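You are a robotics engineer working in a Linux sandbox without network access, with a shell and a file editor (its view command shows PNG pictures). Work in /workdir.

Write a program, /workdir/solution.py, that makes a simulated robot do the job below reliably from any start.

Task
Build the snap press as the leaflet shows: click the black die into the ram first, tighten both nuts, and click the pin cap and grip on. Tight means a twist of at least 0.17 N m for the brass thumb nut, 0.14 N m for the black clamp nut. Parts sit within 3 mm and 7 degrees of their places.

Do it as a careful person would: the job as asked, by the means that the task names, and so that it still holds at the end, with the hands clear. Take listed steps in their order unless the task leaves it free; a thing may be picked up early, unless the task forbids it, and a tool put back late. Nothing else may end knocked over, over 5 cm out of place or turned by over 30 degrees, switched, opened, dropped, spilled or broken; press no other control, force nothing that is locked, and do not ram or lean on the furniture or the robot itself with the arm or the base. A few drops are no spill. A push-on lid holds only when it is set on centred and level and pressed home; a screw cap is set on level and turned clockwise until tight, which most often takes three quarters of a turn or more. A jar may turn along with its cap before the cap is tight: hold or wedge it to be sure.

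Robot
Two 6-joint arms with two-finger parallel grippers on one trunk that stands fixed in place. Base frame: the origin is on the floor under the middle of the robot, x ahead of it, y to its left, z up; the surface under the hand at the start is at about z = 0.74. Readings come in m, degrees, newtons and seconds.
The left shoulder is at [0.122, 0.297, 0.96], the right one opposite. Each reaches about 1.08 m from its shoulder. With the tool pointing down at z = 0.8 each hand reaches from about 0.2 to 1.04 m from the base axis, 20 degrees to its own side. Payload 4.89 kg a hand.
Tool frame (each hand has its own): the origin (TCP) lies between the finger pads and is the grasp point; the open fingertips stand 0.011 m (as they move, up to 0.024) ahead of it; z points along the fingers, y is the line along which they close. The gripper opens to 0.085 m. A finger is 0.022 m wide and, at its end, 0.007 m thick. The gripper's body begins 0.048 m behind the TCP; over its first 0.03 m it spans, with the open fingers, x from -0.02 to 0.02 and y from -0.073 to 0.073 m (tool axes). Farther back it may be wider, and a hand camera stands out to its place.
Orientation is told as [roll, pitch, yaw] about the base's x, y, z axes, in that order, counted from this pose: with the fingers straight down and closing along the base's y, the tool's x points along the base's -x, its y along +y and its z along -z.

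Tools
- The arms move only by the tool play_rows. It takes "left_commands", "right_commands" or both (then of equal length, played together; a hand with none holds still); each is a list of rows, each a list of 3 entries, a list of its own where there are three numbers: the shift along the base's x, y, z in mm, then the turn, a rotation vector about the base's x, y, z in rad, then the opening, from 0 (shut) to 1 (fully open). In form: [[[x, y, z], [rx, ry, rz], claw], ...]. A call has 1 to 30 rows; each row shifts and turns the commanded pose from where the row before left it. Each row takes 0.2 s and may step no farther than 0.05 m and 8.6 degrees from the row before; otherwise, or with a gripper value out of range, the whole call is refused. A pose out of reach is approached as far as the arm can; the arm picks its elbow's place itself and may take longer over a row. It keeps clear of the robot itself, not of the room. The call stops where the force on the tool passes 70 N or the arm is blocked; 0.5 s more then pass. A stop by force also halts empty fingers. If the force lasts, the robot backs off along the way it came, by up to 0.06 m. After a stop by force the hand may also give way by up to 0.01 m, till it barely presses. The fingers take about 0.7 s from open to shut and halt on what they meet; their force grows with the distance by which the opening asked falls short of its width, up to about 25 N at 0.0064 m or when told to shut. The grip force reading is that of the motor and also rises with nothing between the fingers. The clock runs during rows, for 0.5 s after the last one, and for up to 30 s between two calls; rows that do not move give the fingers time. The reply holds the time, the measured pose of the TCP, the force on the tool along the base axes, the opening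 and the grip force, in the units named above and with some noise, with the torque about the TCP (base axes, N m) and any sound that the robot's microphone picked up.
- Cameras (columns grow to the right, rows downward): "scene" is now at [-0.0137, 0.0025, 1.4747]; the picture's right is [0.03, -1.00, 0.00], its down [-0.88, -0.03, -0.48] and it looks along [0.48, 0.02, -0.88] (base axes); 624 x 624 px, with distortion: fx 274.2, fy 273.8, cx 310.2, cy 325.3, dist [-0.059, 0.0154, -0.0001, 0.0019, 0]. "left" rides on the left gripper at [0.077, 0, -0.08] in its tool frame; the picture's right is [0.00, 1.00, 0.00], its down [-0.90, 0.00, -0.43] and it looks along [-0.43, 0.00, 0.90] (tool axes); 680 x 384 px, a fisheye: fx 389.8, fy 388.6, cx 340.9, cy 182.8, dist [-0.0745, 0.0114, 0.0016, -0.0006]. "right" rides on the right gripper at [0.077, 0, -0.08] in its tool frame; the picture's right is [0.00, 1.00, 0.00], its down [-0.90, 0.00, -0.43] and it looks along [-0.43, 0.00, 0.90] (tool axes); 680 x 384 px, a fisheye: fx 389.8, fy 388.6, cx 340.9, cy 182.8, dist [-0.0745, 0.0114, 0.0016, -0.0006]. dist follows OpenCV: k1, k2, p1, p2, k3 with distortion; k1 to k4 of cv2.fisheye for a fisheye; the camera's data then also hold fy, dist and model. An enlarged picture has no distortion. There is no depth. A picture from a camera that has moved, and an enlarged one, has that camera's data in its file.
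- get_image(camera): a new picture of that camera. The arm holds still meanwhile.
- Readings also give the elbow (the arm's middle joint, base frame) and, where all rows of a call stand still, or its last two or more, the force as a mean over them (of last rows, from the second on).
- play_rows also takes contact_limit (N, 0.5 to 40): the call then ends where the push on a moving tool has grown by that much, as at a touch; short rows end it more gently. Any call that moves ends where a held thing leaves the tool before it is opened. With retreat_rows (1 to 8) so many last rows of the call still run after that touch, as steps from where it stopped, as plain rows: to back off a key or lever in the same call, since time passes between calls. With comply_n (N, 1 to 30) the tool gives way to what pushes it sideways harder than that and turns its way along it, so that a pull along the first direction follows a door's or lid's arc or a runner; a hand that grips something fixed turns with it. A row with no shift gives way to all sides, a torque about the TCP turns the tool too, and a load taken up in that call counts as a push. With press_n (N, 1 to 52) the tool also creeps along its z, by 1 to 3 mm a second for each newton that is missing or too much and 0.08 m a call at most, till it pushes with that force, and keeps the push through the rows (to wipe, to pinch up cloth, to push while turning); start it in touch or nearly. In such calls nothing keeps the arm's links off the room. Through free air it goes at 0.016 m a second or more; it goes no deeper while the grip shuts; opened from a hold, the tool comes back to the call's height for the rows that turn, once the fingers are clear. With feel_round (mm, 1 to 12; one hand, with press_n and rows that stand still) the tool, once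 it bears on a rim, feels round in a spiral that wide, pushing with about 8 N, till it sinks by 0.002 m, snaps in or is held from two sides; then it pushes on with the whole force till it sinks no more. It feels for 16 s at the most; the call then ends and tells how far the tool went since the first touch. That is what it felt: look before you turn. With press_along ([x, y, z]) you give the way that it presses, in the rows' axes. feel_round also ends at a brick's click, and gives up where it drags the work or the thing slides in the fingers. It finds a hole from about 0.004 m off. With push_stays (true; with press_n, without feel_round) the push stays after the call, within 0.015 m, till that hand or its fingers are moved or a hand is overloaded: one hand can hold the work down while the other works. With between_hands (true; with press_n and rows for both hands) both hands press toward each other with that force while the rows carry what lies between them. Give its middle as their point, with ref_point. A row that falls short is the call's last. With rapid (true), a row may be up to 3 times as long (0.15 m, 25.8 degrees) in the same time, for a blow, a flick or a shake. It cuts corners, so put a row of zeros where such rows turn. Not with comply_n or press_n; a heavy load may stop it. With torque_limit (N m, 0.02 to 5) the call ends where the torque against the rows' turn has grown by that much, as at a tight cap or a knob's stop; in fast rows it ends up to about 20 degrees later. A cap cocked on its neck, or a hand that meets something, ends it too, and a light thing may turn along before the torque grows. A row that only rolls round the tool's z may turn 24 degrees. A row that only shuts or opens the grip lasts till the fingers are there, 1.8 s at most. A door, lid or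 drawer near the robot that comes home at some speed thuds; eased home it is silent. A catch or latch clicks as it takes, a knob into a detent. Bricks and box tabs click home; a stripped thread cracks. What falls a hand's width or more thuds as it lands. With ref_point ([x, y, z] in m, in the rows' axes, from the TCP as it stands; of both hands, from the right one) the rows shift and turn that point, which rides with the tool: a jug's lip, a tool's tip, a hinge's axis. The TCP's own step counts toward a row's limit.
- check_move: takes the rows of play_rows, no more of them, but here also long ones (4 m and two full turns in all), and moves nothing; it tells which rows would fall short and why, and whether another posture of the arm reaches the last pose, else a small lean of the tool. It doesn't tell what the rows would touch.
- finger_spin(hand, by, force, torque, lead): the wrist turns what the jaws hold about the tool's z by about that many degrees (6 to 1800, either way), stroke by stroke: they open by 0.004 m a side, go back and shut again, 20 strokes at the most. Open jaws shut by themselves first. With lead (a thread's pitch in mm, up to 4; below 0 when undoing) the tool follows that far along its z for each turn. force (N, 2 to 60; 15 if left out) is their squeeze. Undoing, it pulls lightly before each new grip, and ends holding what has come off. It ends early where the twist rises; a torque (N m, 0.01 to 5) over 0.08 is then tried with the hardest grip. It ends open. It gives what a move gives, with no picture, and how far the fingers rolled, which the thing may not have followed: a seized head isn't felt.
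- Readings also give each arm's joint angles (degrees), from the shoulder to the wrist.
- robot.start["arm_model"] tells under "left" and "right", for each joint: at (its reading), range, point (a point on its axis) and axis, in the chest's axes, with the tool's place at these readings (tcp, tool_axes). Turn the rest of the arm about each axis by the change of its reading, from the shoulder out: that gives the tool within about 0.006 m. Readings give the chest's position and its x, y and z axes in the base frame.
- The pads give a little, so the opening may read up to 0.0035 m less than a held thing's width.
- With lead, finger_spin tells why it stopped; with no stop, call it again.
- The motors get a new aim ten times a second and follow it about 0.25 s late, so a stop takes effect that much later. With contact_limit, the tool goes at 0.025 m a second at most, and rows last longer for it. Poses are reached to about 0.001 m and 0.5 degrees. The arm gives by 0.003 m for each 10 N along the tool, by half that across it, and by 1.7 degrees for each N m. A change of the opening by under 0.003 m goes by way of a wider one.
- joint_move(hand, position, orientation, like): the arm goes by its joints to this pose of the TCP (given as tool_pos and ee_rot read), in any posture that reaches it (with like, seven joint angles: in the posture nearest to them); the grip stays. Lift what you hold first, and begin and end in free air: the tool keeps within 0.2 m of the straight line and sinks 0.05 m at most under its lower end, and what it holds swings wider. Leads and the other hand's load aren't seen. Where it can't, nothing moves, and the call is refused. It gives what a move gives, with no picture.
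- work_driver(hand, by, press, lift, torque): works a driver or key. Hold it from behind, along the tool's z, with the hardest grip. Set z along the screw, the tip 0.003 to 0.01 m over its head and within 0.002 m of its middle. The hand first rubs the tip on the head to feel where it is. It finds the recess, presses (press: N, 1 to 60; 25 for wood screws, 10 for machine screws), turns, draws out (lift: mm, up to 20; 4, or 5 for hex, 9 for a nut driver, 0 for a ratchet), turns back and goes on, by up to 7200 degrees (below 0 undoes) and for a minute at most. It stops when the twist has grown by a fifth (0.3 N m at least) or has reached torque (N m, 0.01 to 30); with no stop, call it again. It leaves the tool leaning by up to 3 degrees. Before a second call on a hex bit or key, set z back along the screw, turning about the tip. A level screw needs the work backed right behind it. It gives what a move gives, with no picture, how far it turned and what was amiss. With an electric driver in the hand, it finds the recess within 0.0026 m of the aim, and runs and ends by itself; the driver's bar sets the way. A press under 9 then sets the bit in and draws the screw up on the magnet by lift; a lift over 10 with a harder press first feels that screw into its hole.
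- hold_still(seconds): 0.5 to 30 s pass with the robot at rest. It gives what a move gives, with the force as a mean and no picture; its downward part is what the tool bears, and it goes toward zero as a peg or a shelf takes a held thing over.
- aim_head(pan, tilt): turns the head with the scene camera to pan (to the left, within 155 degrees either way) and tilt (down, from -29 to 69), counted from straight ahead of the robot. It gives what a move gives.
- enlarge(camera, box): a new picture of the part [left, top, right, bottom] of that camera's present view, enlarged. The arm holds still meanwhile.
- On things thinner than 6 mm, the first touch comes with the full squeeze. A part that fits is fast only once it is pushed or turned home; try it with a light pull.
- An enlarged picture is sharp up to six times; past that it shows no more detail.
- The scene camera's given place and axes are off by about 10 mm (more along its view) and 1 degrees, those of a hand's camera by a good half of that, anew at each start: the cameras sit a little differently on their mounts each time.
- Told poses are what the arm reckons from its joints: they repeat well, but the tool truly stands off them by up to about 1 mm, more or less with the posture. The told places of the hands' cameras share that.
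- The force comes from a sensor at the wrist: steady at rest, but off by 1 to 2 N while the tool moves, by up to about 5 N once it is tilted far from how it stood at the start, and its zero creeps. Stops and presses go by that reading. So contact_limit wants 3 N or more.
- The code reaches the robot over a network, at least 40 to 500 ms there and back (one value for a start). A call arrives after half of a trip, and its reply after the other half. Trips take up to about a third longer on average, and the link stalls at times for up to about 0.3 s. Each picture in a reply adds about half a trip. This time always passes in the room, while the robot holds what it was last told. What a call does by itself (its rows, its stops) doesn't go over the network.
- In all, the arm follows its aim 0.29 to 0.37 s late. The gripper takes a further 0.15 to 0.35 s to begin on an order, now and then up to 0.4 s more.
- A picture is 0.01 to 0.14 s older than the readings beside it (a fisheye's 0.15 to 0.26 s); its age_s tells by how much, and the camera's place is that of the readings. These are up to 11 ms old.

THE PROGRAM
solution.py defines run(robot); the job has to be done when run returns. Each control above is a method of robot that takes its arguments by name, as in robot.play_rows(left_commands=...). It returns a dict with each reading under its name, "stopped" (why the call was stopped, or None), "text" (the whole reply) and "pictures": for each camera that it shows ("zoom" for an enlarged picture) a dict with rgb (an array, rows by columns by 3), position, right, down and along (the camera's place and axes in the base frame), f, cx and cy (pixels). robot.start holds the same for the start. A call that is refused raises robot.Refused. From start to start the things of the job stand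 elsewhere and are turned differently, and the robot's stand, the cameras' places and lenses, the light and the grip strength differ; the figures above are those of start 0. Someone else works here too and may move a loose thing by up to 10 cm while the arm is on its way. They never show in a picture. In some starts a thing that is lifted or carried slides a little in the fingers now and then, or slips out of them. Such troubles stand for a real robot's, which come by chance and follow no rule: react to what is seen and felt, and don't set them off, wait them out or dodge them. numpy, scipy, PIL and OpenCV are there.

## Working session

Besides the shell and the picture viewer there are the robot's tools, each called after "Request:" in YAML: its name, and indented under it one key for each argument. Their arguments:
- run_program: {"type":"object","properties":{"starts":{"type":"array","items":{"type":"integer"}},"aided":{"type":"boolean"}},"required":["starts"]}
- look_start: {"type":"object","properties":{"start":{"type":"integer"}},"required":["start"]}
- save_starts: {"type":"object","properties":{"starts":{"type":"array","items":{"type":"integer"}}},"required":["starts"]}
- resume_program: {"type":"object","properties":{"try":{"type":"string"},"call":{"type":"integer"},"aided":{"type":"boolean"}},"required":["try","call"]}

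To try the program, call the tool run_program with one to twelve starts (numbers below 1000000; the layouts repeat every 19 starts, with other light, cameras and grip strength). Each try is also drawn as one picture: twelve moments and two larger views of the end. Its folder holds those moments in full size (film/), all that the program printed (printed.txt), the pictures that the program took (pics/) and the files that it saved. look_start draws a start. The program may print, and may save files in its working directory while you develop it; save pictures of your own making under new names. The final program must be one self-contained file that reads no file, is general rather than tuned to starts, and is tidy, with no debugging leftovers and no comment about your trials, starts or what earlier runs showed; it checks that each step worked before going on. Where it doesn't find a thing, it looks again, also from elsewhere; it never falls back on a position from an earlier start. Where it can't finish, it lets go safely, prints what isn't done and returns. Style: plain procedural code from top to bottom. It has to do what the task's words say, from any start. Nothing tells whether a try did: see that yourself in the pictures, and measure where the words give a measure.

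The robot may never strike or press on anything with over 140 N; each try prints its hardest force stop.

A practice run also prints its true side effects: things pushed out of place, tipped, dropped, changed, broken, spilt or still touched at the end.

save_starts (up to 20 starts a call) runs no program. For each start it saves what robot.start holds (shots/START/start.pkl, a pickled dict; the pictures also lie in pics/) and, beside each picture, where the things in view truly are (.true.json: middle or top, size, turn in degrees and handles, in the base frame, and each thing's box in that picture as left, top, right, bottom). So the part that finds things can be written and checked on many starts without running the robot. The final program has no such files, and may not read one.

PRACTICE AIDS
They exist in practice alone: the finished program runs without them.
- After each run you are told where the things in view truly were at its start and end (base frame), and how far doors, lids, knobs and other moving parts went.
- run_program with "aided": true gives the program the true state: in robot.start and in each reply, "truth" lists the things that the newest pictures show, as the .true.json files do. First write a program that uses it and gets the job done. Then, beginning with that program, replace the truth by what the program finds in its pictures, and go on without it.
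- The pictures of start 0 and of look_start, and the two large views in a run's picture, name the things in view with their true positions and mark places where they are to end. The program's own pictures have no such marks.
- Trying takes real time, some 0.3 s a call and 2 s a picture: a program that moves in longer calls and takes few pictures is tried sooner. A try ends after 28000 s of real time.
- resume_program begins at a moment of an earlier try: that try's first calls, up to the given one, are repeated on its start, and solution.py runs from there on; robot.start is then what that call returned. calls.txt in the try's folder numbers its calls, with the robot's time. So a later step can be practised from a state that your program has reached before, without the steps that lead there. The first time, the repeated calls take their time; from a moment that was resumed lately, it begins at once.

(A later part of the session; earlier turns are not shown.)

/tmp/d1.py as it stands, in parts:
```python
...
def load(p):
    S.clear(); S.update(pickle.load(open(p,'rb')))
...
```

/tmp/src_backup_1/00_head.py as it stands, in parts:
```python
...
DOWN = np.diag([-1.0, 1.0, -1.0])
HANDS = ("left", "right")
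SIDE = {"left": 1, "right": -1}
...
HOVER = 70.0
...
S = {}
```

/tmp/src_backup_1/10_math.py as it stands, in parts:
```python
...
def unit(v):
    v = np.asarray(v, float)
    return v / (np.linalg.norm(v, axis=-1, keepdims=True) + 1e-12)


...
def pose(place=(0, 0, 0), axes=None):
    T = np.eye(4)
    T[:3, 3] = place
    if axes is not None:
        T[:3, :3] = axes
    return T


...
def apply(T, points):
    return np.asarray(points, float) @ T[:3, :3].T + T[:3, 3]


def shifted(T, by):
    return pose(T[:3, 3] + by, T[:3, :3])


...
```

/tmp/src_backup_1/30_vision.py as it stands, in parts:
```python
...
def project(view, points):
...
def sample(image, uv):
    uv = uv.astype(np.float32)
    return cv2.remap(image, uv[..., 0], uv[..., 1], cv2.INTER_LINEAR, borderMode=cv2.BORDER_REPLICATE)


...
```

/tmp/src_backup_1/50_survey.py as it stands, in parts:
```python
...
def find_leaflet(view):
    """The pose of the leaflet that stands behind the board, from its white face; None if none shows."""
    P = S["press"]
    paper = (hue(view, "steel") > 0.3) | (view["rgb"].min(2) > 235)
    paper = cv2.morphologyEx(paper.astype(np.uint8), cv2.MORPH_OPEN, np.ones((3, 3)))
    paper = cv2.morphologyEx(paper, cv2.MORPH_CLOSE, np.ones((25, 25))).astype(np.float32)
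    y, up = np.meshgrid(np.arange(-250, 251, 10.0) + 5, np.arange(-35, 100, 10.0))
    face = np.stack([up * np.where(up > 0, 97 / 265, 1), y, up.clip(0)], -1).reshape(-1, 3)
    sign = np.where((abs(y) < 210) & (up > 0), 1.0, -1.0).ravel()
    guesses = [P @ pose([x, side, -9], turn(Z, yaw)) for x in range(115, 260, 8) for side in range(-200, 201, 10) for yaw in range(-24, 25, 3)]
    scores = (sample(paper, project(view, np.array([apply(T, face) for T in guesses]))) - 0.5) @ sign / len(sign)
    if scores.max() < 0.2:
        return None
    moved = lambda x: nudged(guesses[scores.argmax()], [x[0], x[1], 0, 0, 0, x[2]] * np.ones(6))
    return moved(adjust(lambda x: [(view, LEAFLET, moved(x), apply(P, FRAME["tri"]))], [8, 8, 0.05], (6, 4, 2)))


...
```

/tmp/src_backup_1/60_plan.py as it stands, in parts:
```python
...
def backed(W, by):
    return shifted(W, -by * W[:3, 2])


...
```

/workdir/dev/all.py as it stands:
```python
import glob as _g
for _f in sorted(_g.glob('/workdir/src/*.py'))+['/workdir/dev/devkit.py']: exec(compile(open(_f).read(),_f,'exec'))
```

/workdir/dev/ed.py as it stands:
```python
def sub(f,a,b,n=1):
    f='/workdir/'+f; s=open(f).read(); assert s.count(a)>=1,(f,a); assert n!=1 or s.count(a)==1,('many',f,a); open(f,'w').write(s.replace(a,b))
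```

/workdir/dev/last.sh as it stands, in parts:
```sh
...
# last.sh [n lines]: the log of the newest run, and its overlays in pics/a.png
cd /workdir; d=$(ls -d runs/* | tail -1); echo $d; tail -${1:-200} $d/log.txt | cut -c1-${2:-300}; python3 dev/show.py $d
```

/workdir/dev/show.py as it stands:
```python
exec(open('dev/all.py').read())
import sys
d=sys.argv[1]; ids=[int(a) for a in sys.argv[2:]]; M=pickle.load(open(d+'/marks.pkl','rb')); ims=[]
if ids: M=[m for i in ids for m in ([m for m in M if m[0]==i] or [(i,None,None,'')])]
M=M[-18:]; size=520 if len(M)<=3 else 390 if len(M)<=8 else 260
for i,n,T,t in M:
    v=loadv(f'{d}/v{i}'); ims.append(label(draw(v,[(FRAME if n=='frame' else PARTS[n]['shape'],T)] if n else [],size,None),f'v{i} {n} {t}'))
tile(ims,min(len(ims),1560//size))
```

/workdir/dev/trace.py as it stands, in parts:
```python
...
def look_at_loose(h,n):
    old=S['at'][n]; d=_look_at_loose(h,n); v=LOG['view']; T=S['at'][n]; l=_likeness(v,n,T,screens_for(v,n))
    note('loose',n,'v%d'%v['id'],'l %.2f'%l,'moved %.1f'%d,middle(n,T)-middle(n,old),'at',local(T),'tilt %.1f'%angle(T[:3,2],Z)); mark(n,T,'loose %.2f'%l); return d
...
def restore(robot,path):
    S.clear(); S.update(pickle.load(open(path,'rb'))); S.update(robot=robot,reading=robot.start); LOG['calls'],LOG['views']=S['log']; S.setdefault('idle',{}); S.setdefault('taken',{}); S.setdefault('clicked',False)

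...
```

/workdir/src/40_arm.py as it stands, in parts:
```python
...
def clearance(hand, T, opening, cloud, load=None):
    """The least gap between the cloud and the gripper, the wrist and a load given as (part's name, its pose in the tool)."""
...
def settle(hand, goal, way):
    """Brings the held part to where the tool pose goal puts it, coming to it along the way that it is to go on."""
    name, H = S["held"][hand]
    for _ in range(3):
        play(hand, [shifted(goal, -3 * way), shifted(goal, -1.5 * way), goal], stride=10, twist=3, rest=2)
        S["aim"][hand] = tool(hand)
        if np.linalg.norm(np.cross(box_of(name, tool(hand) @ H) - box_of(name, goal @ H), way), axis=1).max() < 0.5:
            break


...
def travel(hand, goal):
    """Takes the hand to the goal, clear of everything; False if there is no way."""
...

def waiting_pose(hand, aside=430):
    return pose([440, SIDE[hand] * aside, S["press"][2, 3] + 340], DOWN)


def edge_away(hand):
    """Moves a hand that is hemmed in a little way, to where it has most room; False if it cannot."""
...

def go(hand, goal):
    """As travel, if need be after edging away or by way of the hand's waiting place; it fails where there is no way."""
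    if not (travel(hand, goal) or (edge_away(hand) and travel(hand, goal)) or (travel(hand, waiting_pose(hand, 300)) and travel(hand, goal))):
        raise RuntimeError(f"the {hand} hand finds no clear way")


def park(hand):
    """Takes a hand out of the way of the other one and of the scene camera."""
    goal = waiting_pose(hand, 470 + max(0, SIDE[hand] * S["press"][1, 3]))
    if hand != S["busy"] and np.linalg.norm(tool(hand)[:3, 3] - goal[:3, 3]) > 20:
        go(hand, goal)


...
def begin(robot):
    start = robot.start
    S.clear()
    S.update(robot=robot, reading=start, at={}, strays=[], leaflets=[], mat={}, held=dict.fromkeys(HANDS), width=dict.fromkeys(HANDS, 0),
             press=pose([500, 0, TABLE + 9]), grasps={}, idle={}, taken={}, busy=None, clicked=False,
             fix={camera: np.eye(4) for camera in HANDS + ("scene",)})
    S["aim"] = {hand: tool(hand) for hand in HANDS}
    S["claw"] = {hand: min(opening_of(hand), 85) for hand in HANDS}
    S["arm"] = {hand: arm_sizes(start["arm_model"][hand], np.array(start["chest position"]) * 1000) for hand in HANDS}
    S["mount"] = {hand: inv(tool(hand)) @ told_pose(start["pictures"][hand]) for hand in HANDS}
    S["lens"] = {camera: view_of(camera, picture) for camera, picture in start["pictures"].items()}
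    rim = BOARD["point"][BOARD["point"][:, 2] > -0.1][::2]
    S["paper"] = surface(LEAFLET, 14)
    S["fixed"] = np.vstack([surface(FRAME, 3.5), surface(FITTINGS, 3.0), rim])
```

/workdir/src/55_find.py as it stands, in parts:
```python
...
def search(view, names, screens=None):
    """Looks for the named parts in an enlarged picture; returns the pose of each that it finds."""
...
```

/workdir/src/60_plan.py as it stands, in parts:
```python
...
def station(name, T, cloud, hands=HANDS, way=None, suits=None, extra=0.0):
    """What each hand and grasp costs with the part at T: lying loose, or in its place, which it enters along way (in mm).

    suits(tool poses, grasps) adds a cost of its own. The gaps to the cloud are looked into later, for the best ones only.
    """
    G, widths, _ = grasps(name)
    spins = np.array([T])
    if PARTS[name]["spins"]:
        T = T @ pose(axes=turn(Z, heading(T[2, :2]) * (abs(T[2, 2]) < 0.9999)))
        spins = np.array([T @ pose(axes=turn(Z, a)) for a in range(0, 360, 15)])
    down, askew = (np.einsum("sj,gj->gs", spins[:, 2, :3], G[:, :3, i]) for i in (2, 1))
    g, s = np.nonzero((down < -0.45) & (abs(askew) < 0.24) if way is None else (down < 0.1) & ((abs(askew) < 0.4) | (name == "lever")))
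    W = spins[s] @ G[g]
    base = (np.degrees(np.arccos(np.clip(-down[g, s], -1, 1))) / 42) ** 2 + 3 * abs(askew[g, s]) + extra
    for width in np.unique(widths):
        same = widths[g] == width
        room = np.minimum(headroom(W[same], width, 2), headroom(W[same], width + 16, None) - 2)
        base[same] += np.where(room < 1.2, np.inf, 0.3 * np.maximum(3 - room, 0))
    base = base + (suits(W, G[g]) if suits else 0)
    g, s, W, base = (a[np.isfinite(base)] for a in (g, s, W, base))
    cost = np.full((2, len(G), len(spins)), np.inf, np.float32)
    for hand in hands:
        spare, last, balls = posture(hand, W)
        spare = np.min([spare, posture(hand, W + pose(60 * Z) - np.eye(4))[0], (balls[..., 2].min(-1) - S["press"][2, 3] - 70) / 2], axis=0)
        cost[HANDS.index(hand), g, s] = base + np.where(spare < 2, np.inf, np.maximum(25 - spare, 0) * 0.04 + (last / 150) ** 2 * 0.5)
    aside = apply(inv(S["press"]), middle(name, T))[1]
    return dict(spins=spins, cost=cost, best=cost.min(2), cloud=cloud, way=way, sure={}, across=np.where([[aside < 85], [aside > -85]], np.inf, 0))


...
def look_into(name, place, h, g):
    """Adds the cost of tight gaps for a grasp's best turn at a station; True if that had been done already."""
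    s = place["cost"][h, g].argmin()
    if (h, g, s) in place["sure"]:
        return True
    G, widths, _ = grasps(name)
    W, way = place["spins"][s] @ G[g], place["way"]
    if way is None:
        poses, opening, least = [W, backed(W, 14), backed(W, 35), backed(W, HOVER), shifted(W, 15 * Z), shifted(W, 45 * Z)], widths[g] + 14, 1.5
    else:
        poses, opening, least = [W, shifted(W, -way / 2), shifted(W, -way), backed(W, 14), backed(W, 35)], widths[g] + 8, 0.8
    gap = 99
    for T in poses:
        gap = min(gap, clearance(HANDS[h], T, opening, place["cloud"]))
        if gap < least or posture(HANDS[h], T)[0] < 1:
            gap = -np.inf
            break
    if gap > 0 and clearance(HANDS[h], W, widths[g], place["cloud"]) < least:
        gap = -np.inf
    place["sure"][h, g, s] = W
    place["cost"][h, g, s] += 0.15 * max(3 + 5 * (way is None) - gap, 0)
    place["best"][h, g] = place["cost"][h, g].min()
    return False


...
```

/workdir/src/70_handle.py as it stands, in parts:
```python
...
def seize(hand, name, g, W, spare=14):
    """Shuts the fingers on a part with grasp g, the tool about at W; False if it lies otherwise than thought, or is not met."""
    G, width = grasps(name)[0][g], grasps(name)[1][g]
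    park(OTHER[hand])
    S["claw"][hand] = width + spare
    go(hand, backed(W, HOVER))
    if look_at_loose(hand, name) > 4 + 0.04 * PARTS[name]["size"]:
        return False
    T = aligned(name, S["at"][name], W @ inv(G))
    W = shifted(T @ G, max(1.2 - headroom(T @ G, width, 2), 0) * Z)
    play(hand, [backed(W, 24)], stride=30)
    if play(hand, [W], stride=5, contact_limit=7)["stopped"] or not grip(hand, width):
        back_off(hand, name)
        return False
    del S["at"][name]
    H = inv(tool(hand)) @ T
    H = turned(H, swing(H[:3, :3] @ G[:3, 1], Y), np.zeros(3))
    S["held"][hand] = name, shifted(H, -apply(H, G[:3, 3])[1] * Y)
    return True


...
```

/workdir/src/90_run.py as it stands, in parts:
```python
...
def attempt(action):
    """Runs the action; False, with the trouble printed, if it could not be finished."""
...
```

```bash
cd /workdir; cat > /tmp/d2.py <<'EOF'
import json,numpy as np,cv2,glob
def ground(start,uv,z=0):
    j=json.load(open(glob.glob(f'shots/{start}/pics/*scene.json')[0]))
    K=np.array([[j['f'],0,j['cx']],[0,j.get('fy',j['f']),j['cy']],[0,0,1]]); p=cv2.undistortPoints(np.array([[uv]],float)*624/390,K,np.array(j['dist']))[0,0]
    r=np.array(j['right'])*p[0]+np.array(j['down'])*p[1]+np.array(j['along']); o=np.array(j['position']); return (o+r*(z-o[2])/r[2]).round(2)
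print('shelf foot',ground(4,(45,225)),ground(4,(77,200)),'top if .8',ground(4,(0,125),.8),ground(4,(50,165),.8))
print('cabinet',ground(0,(33,288)),ground(0,(0,360)),ground(0,(25,245),.5),ground(0,(0,215),.9))
print('table',ground(4,(84,226),.74),ground(4,(360,233),.74),ground(4,(143,131),.74))
EOF
python3 /tmp/d2.py; python3 - <<'EOF'
import json,glob
for f in sorted(glob.glob('/workdir/shots/*/pics/*scene.true.json'),key=lambda f:int(f.split('/')[3])):
    T=json.load(open(f)); T=T if isinstance(T,list) else T.get('things',T)
    print(f.split('/')[3],[t['centre'][:2] for t in T if t['name']=='press frame'],end='; ')
EOF
```

```text
shelf foot [0.67 1.55 0.  ] [0.98 1.34 0.  ] top if .8 [1.14 1.57 0.8 ] [0.7  0.91 0.8 ]
cabinet [-0.03  1.3   0.  ] [-0.47  1.31  0.  ] [0.2  1.02 0.5 ] [0.22 0.77 0.9 ]
table [0.33 0.57 0.74] [ 0.33 -0.81  0.74] [1.15 0.43 0.74]
0 [[0.437, -0.05]]; 1 [[0.537, -0.05]]; 2 [[0.587, -0.1]]; 3 [[0.487, -0.1]]; 4 [[0.587, -0.05]]; 5 [[0.637, -0.1]]; 6 [[0.437, 0.05]]; 7 [[0.537, 0.05]]; 8 [[0.537, -0.15]]; 9 [[0.487, 0.05]]; 10 [[0.537, -0.05]]; 11 [[0.637, -0.1]]; 12 [[0.537, -0.05]]; 13 [[0.487, -0.05]]; 14 [[0.487, -0.15]]; 15 [[0.587, -0.1]]; 16 [[0.587, -0.1]]; 17 [[0.487, -0.05]]; 18 [[0.587, -0.1]]; 
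```

```bash
cd /workdir; python3 dev/show.py runs/043_start6 20 21 22 23; cat runs/043_start6/printed.txt | head; ls runs/043_start6/film | head -30
```

```text
TROUBLE 69 the right hand finds no clear way
TROUBLE 98 the left hand finds no clear way
TROUBLE 102 the left hand finds no clear way
Not done: click the black die into the ram; put the brass die in the anvil; lay the edge guide over the studs; screw the thumb nut on; tighten the thumb nut; put the head on the column; screw the clamp nut on; tighten the clamp nut; stand the spring on the head; put the ram through the spring; pin the lever to the head; click the cap on the pin; click the grip on the lever.
00_0s.png
01_10s.png
02_34s.png
03_48s.png
04_61s.png
05_76s.png
06_89s.png
07_108s.png
08_126s.png
09_142s.png
10_175s.png
11_193s.png
```

View /workdir/pics/a.png

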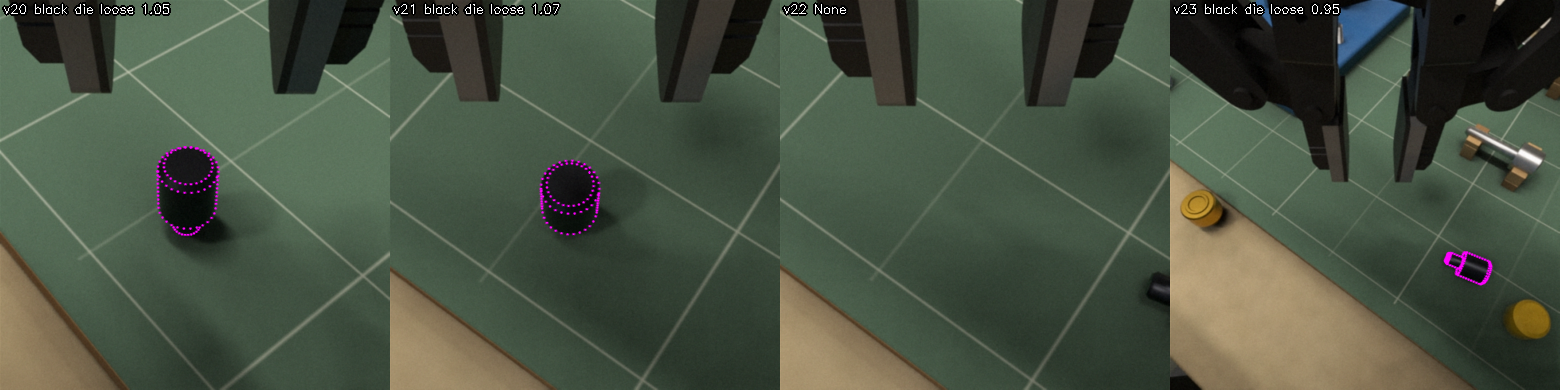

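```bash
cd /workdir; cat > /tmp/e.py <<'EOF'
exec(open('/workdir/dev/ed.py').read())
sub('src/40_arm.py','''def waiting_pose(hand, aside=430):
    return pose([440, SIDE[hand] * aside, S["press"][2, 3] + 340], DOWN)


''','')
sub('src/40_arm.py','''def go(hand, goal):
    """As travel, if need be after edging away or by way of the hand's waiting place; it fails where there is no way."""
    if not (travel(hand, goal) or (edge_away(hand) and travel(hand, goal)) or (travel(hand, waiting_pose(hand, 300)) and travel(hand, goal))):
        raise RuntimeError(f"the {hand} hand finds no clear way")
''','''def get_to(hand, goal):
    """As travel, if need be after edging away or by a detour; a goal with no way to it is barred to the planner."""
    inward = unit((S["arm"][hand]["base"] - goal[:3, 3]) * [1, 1, 0])
    detours = shifted(goal, 110 * inward + 60 * Z), pose([440, SIDE[hand] * 300, S["press"][2, 3] + 340], DOWN)
    if travel(hand, goal) or (edge_away(hand) and travel(hand, goal)) or any(travel(hand, T) and travel(hand, goal) for T in detours):
        return True
    S["barred"].append((hand, goal))
    return False


def go(hand, goal):
    if not get_to(hand, goal):
        raise RuntimeError(f"the {hand} hand finds no clear way")
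''')
sub('src/40_arm.py','''    goal = waiting_pose(hand, 470 + max(0, SIDE[hand] * S["press"][1, 3]))
''','''    goal = pose([340, SIDE[hand] * 680, S["press"][2, 3] + 340], DOWN)
''')
sub('src/40_arm.py',''' busy=None,''',''' barred=[], busy=None,''')
sub('src/70_handle.py','''    go(hand, backed(W, HOVER))
    if look_at_loose(hand, name) >''','''    if not get_to(hand, backed(W, HOVER)) or look_at_loose(hand, name) >''')
sub('src/60_plan.py','''        cost[HANDS.index(hand), g, s] = base + np.where(spare < 2, np.inf, np.maximum(25 - spare, 0) * 0.04 + (last / 150) ** 2 * 0.5)
''','''        over = np.maximum(-SIDE[hand] * W[:, 1, 3], -SIDE[hand] * balls[:, 1, 1])
        strained = np.maximum(25 - spare, 0) * 0.04 + np.maximum(10 - spare, 0) * 0.2 + (last / 150) ** 2 * 0.5 + np.maximum(over - 120, 0) / 70
        cost[HANDS.index(hand), g, s] = base + np.where((spare < 2) | (over > 380), np.inf, strained)
''')
sub('src/60_plan.py','''    if gap > 0 and clearance(HANDS[h], W, widths[g], place["cloud"]) < least:
''','''    alike = lambda T: np.linalg.norm((T - W)[:3, 3]) < 130 and np.linalg.norm((T - W)[:3, :3]) < 0.7
    if gap > 0 and (clearance(HANDS[h], W, widths[g], place["cloud"]) < least or any(hand == HANDS[h] and alike(T) for hand, T in S["barred"])):
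''')
sub('src/90_run.py','''    for _ in range(3):
        if attempt(step):''','''    S["barred"] = []
    for _ in range(3):
        if attempt(step):''')
sub('src/50_survey.py','''    scores = (sample(paper, project(view, np.array([apply(T, face) for T in guesses]))) - 0.5) @ sign / len(sign)
''','''    scores = np.array([(sample(paper, project(view, apply(T, face))[None])[0] - 0.5) @ sign / len(sign) for T in guesses])
''')
sub('dev/trace.py',"S.setdefault('idle',{});","S.setdefault('idle',{}); S.setdefault('barred',[]);")
EOF
python3 /tmp/e.py; ls dev/w*.py dev/u1*.py | xargs wc -l; cat dev/w4.py | head -60
```

```text
   9 dev/u1.py
  14 dev/u10.py
  13 dev/u11.py
   5 dev/u12.py
  10 dev/w1.py
  19 dev/w2.py
   9 dev/w3.py
  15 dev/w4.py
  94 total
exec(open('/workdir/dev/all.py').read())
S.update(pickle.load(open('/workdir/runs/025_start12/pin in.state','rb')))
marks=pickle.load(open('/workdir/runs/025_start12/marks.pkl','rb'))
ims=[]
for i,n,T,t in marks:
    if n=='head' and i>=80:
        v=loadv('/workdir/runs/025_start12/v%d'%i); P=T@SEATS['pin'][1]
        best=None
        for d in (0,2,4):
            U=fit([v],'pin',shifted(P,-d*Y),[0.15,2,0.15,.1,.1,.1],(2,1.4,1,.7,.5,.3),apply(T,PARTS['head']['shape']['tri']))
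            s=support(v,PARTS['pin']['shape'],U,apply(T,PARTS['head']['shape']['tri'])).mean()
            if best is None or s>best[0]: best=s,U
        print(i,best[0],apply(inv(T),best[1][:3,3]))
        ims.append(label(draw(v,[(PARTS['pin']['shape'],best[1],apply(T,PARTS['head']['shape']['tri']))],300,crop=3),'v%d'%i))
tile(ims,6)
```

```bash
cd /workdir; cat > dev/brief.sh <<'EOF'
#!/bin/bash
# brief.sh RUNDIR...: only the lines that tell of something odd
for d in "$@"; do echo "=== $d"; python3 - "$d" <<'PY'
import re,sys
L=open(sys.argv[1]+'/log.txt').read().split('\n'); t0=0; times=[]
for l in L:
    odd=False
    m=re.search(r' l (-?[\d.]+) ',l)
    if ' loose ' in l: odd=float(m[1])<0.8 or float(re.search(r'moved ([\d.]+)',l)[1])>6
    elif ' in hand ' in l: odd=float(m[1])<0.7 or max(abs(float(x)) for x in re.search(r' d \[([^\]]*)\]',l)[1].split())>2.5
    elif ' slid ' in l: odd='False' in l
    elif ' confirm ' in l: odd=float(re.search(r' s ([\d.]+)',l)[1])<0.5 or max(abs(float(x)) for x in re.search(r'off seat \[([^\]]*)\]',l)[1].split())>1.6 or float(re.search(r'tilt ([\d.]+)',l)[1])>3
    elif ' sight ' in l: odd=float(re.search(r' s ([\d.]+)',l)[1])<0.5
    elif ' pinch ' in l: l=l[:l.index(')')+7]+' n=%d'%l.count('/'); odd=True
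    elif ' == ' in l: odd='False' in l; t=int(re.search(r' (\d+)s\]',l)[1]); times.append(t-t0); t0=t
    elif re.search('TROUBLE|LOST|SEEK|sought|pop|thud|feel_round|check_move (?!,)',l) and not l.startswith(('    ','  File')): odd=True
    if odd: print(re.sub(r' +',' ',l)[:190])
print('times',times)
PY
done
EOF
chmod +x dev/brief.sh; dev/brief.sh runs/043_start{8,12,4,10}; grep -h pinch runs/043_start{8,4}/log.txt | cut -c1-420
```

```text
=== runs/043_start8
 [56 106s] in hand black die v18 l 0.64 mid [ 0.08 -0.15 19.45] d [ 0.07 -0.15 0.05] [-0.02 -0.12 -0. ] op 14.7 Fz -0.7 tool [-0.24 -0.62 0.4 ]
 [59 109s] in hand black die v19 l 0.63 mid [ 0.07 -0.36 19.37] d [-0.01 -0.2 -0.08] [-0.01 0.01 0. ] op 14.7 Fz -0.6 tool [-0.28 -0.31 -0.03]
 [82 153s] loose brass die v22 l 1.17 moved 6.7 [6.73 0.34 0.09] at [-74.42 325.5 0.09] tilt 0.0
 [110 215s] loose edge guide v28 l 1.23 moved 7.5 [ 7.11 -1.84 -0.45] at [ 88.73 351.38 -0.28] tilt 0.1
 [215 524s] pinch ('thumb nut', 0.35700000000000004) 0.368 n=17
 [222 541s] loose head v40 l 1.15 moved 6.1 [ 5.5 1.84 -0.17] at [-138.63 164.28 -0.05] tilt 0.1
 [255 594s] sight frame v48 s 0.43 n 157 d seat [1.74 1.16 0.05] [-0.02 0.02 0.02]
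 [315 756s] pinch ('clamp nut', 0.29400000000000004) 0.346 n=16
 [321 770s] loose spring v50 l 1.15 moved 6.4 [ 6.31 1.07 -0.04] at [-75.74 264.31 -0.63] tilt 0.0
 [377 867s] in hand ram with die v62 l 0.62 mid [15.87 -1.31 42.88] d [-2.47 0.04 2.32] [-0.21 -5.34 0.19] op 25.5 Fz -2.5 tool [-0.24 -0.08 -0.1 ]
 [387 890s] confirm ram with die v64 s 0.80 n 149 [-51.95 -0.7 145.95] off seat [-1.74 0.82 -0.58] tilt 0.2 yaw 164.3
 [525 1152s] sight head v92 s 0.39 n 222 d seat [-2.29 0.14 0.06] [-0.01 -0.08 0.17]
 [548 1183s] confirm cap v93 s 0.90 n 108 [-14.26 16.22 156.22] off seat [0.57 1.75 1.38] tilt 1.5 yaw -93.0
 [549 1183s] confirm pin v94 s 0.79 n 72 [-12.47 24.84 155.74] off seat [2.09 0.4 0.76] tilt 0.4 yaw -141.7
times [81, 51, 64, 52, 230, 47, 52, 136, 44, 37, 98, 239, 54, 41]
=== runs/043_start12
 [94 168s] loose edge guide v27 l 1.23 moved 7.8 [ 0.46 -1.72 -3.59] at [-203.41 37.71 -4.19] tilt 6.2
LOST thumb nut 14.4
 [207 489s] pinch ('thumb nut', 0.35700000000000004) 0.389 n=19
 [310 744s] pinch ('clamp nut', 0.29400000000000004) 0.365 n=18
 [347 822s] play_rows left {} at [-118.23 -136.81 65.23] F [ 1.13 -3.33 0.8 ] M [0.28 0.16 0.15] op 7.2 {'stopped': 'stopped in row 13 (left hand): the held thing left', 'heard': 'thud'}
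LOST ram with die 7.2
 [347 822s] SEEK ['ram with die']
 [358 830s] sought {'ram with die': ([-76.0, -160.0, 14.0], 94, 0.98)}
 [494 1110s] play_rows left {} at [ 25.02 115.8 198.63] F [ 0.2 0.1 -0.8] M [-0.07 0.03 -0.01] op 10.3 {'stopped': 'stopped in row 21 (left hand): the held thing left', 'heard': 'thud'}
LOST cap 10.3
 [494 1110s] SEEK ['cap']
 [504 1116s] sought {'cap': ([19.0, 158.0, 10.0], 90, 1.1)}
times [79, 31, 41, 49, 243, 47, 49, 160, 46, 38, 100, 208, 88, 39]
=== runs/043_start4
 [46 79s] SEEK ['head']
 [110 170s] sought {'head': ([-41.0, 438.0, -0.0], 0, 0.72)}
 [130 204s] confirm black die v38 s 0.97 n 86 [ 62.8 117.1 64.86] off seat [ 0.32 -0.72 1.78] tilt 0.1 yaw -60.2
 [148 236s] confirm brass die v43 s 0.78 n 206 [-49.81 -1.78 18.11] off seat [ 0.19 -1.85 0.11] tilt 0.3 yaw 30.5
 [154 250s] loose edge guide v44 l 1.14 moved 10.5 [ 6.36 0.52 -3.08] at [134.78 314.07 -3.03] tilt 8.4
 [234 508s] confirm thumb nut v54 s 0.81 n 178 [ -7.43 -43.85 21.59] off seat [-0.43 -1.9 0.59] tilt 0.3 yaw 18.9
 [262 556s] pinch ('thumb nut', 0.35700000000000004) 0.381 n=18
 [270 574s] loose head v56 l 0.73 moved 3.9 [-0.02 -0.09 1.64] at [-41.37 437.9 0.37] tilt 2.1
 [279 592s] in hand head v58 l 0.96 mid [-12.12 0.34 69.81] d [1.64 0.12 2.91] [-0.35 4.41 0.05] op 27.2 Fz -4.0 tool [ 0.6 -0.21 0.21]
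 [306 640s] sight frame v64 s 0.49 n 157 d seat [ 1.34 -0.48 -0.01] [ 0.01 0.02 -0. ]
 [341 765s] confirm clamp nut v65 s 0.68 n 218 [ 50.59 -1.83 110.84] off seat [ 0.56 -1.85 0.84] tilt 0.3 yaw 54.2
 [367 810s] pinch ('clamp nut', 0.29400000000000004) 0.315 n=17
 [373 822s] loose spring v66 l 1.19 moved 26.2 [ 0.77 0.77 -1.37] at [118.38 135.65 2.74] tilt 90.0
 [415 895s] loose ram with die v76 l 0.72 moved 5.8 [-0.33 0.29 -1.53] at [-18.64 336.6 13.71] tilt 94.1
 [418 905s] loose ram with die v77 l 0.93 moved 6.3 [-2.63 -1.63 -0.08] at [-24.37 335.12 13.64] tilt 94.1
 [455 995s] in hand pin v85 l 0.61 mid [-17.25 -0.01 9.89] d [ 0.43 -0.15 0.24] [ 0.07 0.19 -0.07] op 7.6 Fz -0.6 tool [ 0.06 -0.26 0.2 ]
TROUBLE 490 the left hand finds no clear way
times [171, 34, 33, 44, 228, 47, 58, 151, 46, 42, 96, 201, 59, 40]
=== runs/043_start10
TROUBLE 112 the right hand finds no clear way
TROUBLE 116 the right hand finds no clear way
TROUBLE 120 the right hand finds no clear way
 [123 245s] == 3 lay the edge guide over the studs False
times [91, 83, 37, 34]
  [215 524s] pinch ('thumb nut', 0.35700000000000004) 0.368 2,5/0,7 2,9/-2,12 2,14/-0,16 4,21/-2,22 6,26/-0,26 8,28/2,27 10,28/4,29 12,30/5,28 11,30/7,31 12,31/8,29 15,29/11,31 15,31/12,29 15,29/14,29 16,29/14,29 18,32/13,32 5,8/6,10 0,-0/-1,-0
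  [315 756s] pinch ('clamp nut', 0.29400000000000004) 0.346 -0,5/0,5 2,10/-1,9 2,14/-3,13 4,18/-2,17 7,25/-1,23 10,27/2,24 9,28/3,28 9,30/3,29 10,30/4,31 10,29/4,29 10,31/4,30 10,31/3,31 10,28/5,28 13,29/8,28 4,8/4,8 0,0/-0,-0
  [262 556s] pinch ('thumb nut', 0.35700000000000004) 0.381 0,5/-1,5 1,11/1,10 3,15/0,14 4,20/-2,20 6,24/1,23 7,27/3,26 9,29/4,29 9,29/4,29 11,30/6,29 12,30/7,29 14,31/9,29 14,31/10,29 15,31/12,29 15,31/12,29 18,31/12,29 18,29/14,31 5,9/8,12 0,1/-0,-1
  [367 810s] pinch ('clamp nut', 0.29400000000000004) 0.315 -0,5/-3,6 0,10/-1,9 0,14/-2,14 3,19/-4,19 4,23/-1,23 7,27/1,26 11,28/3,28 12,31/4,28 11,32/3,28 11,29/3,28 11,29/3,30 8,28/4,29 10,31/3,31 10,29/7,29 13,32/7,30 5,8/5,10 0,-0/-1,1
```

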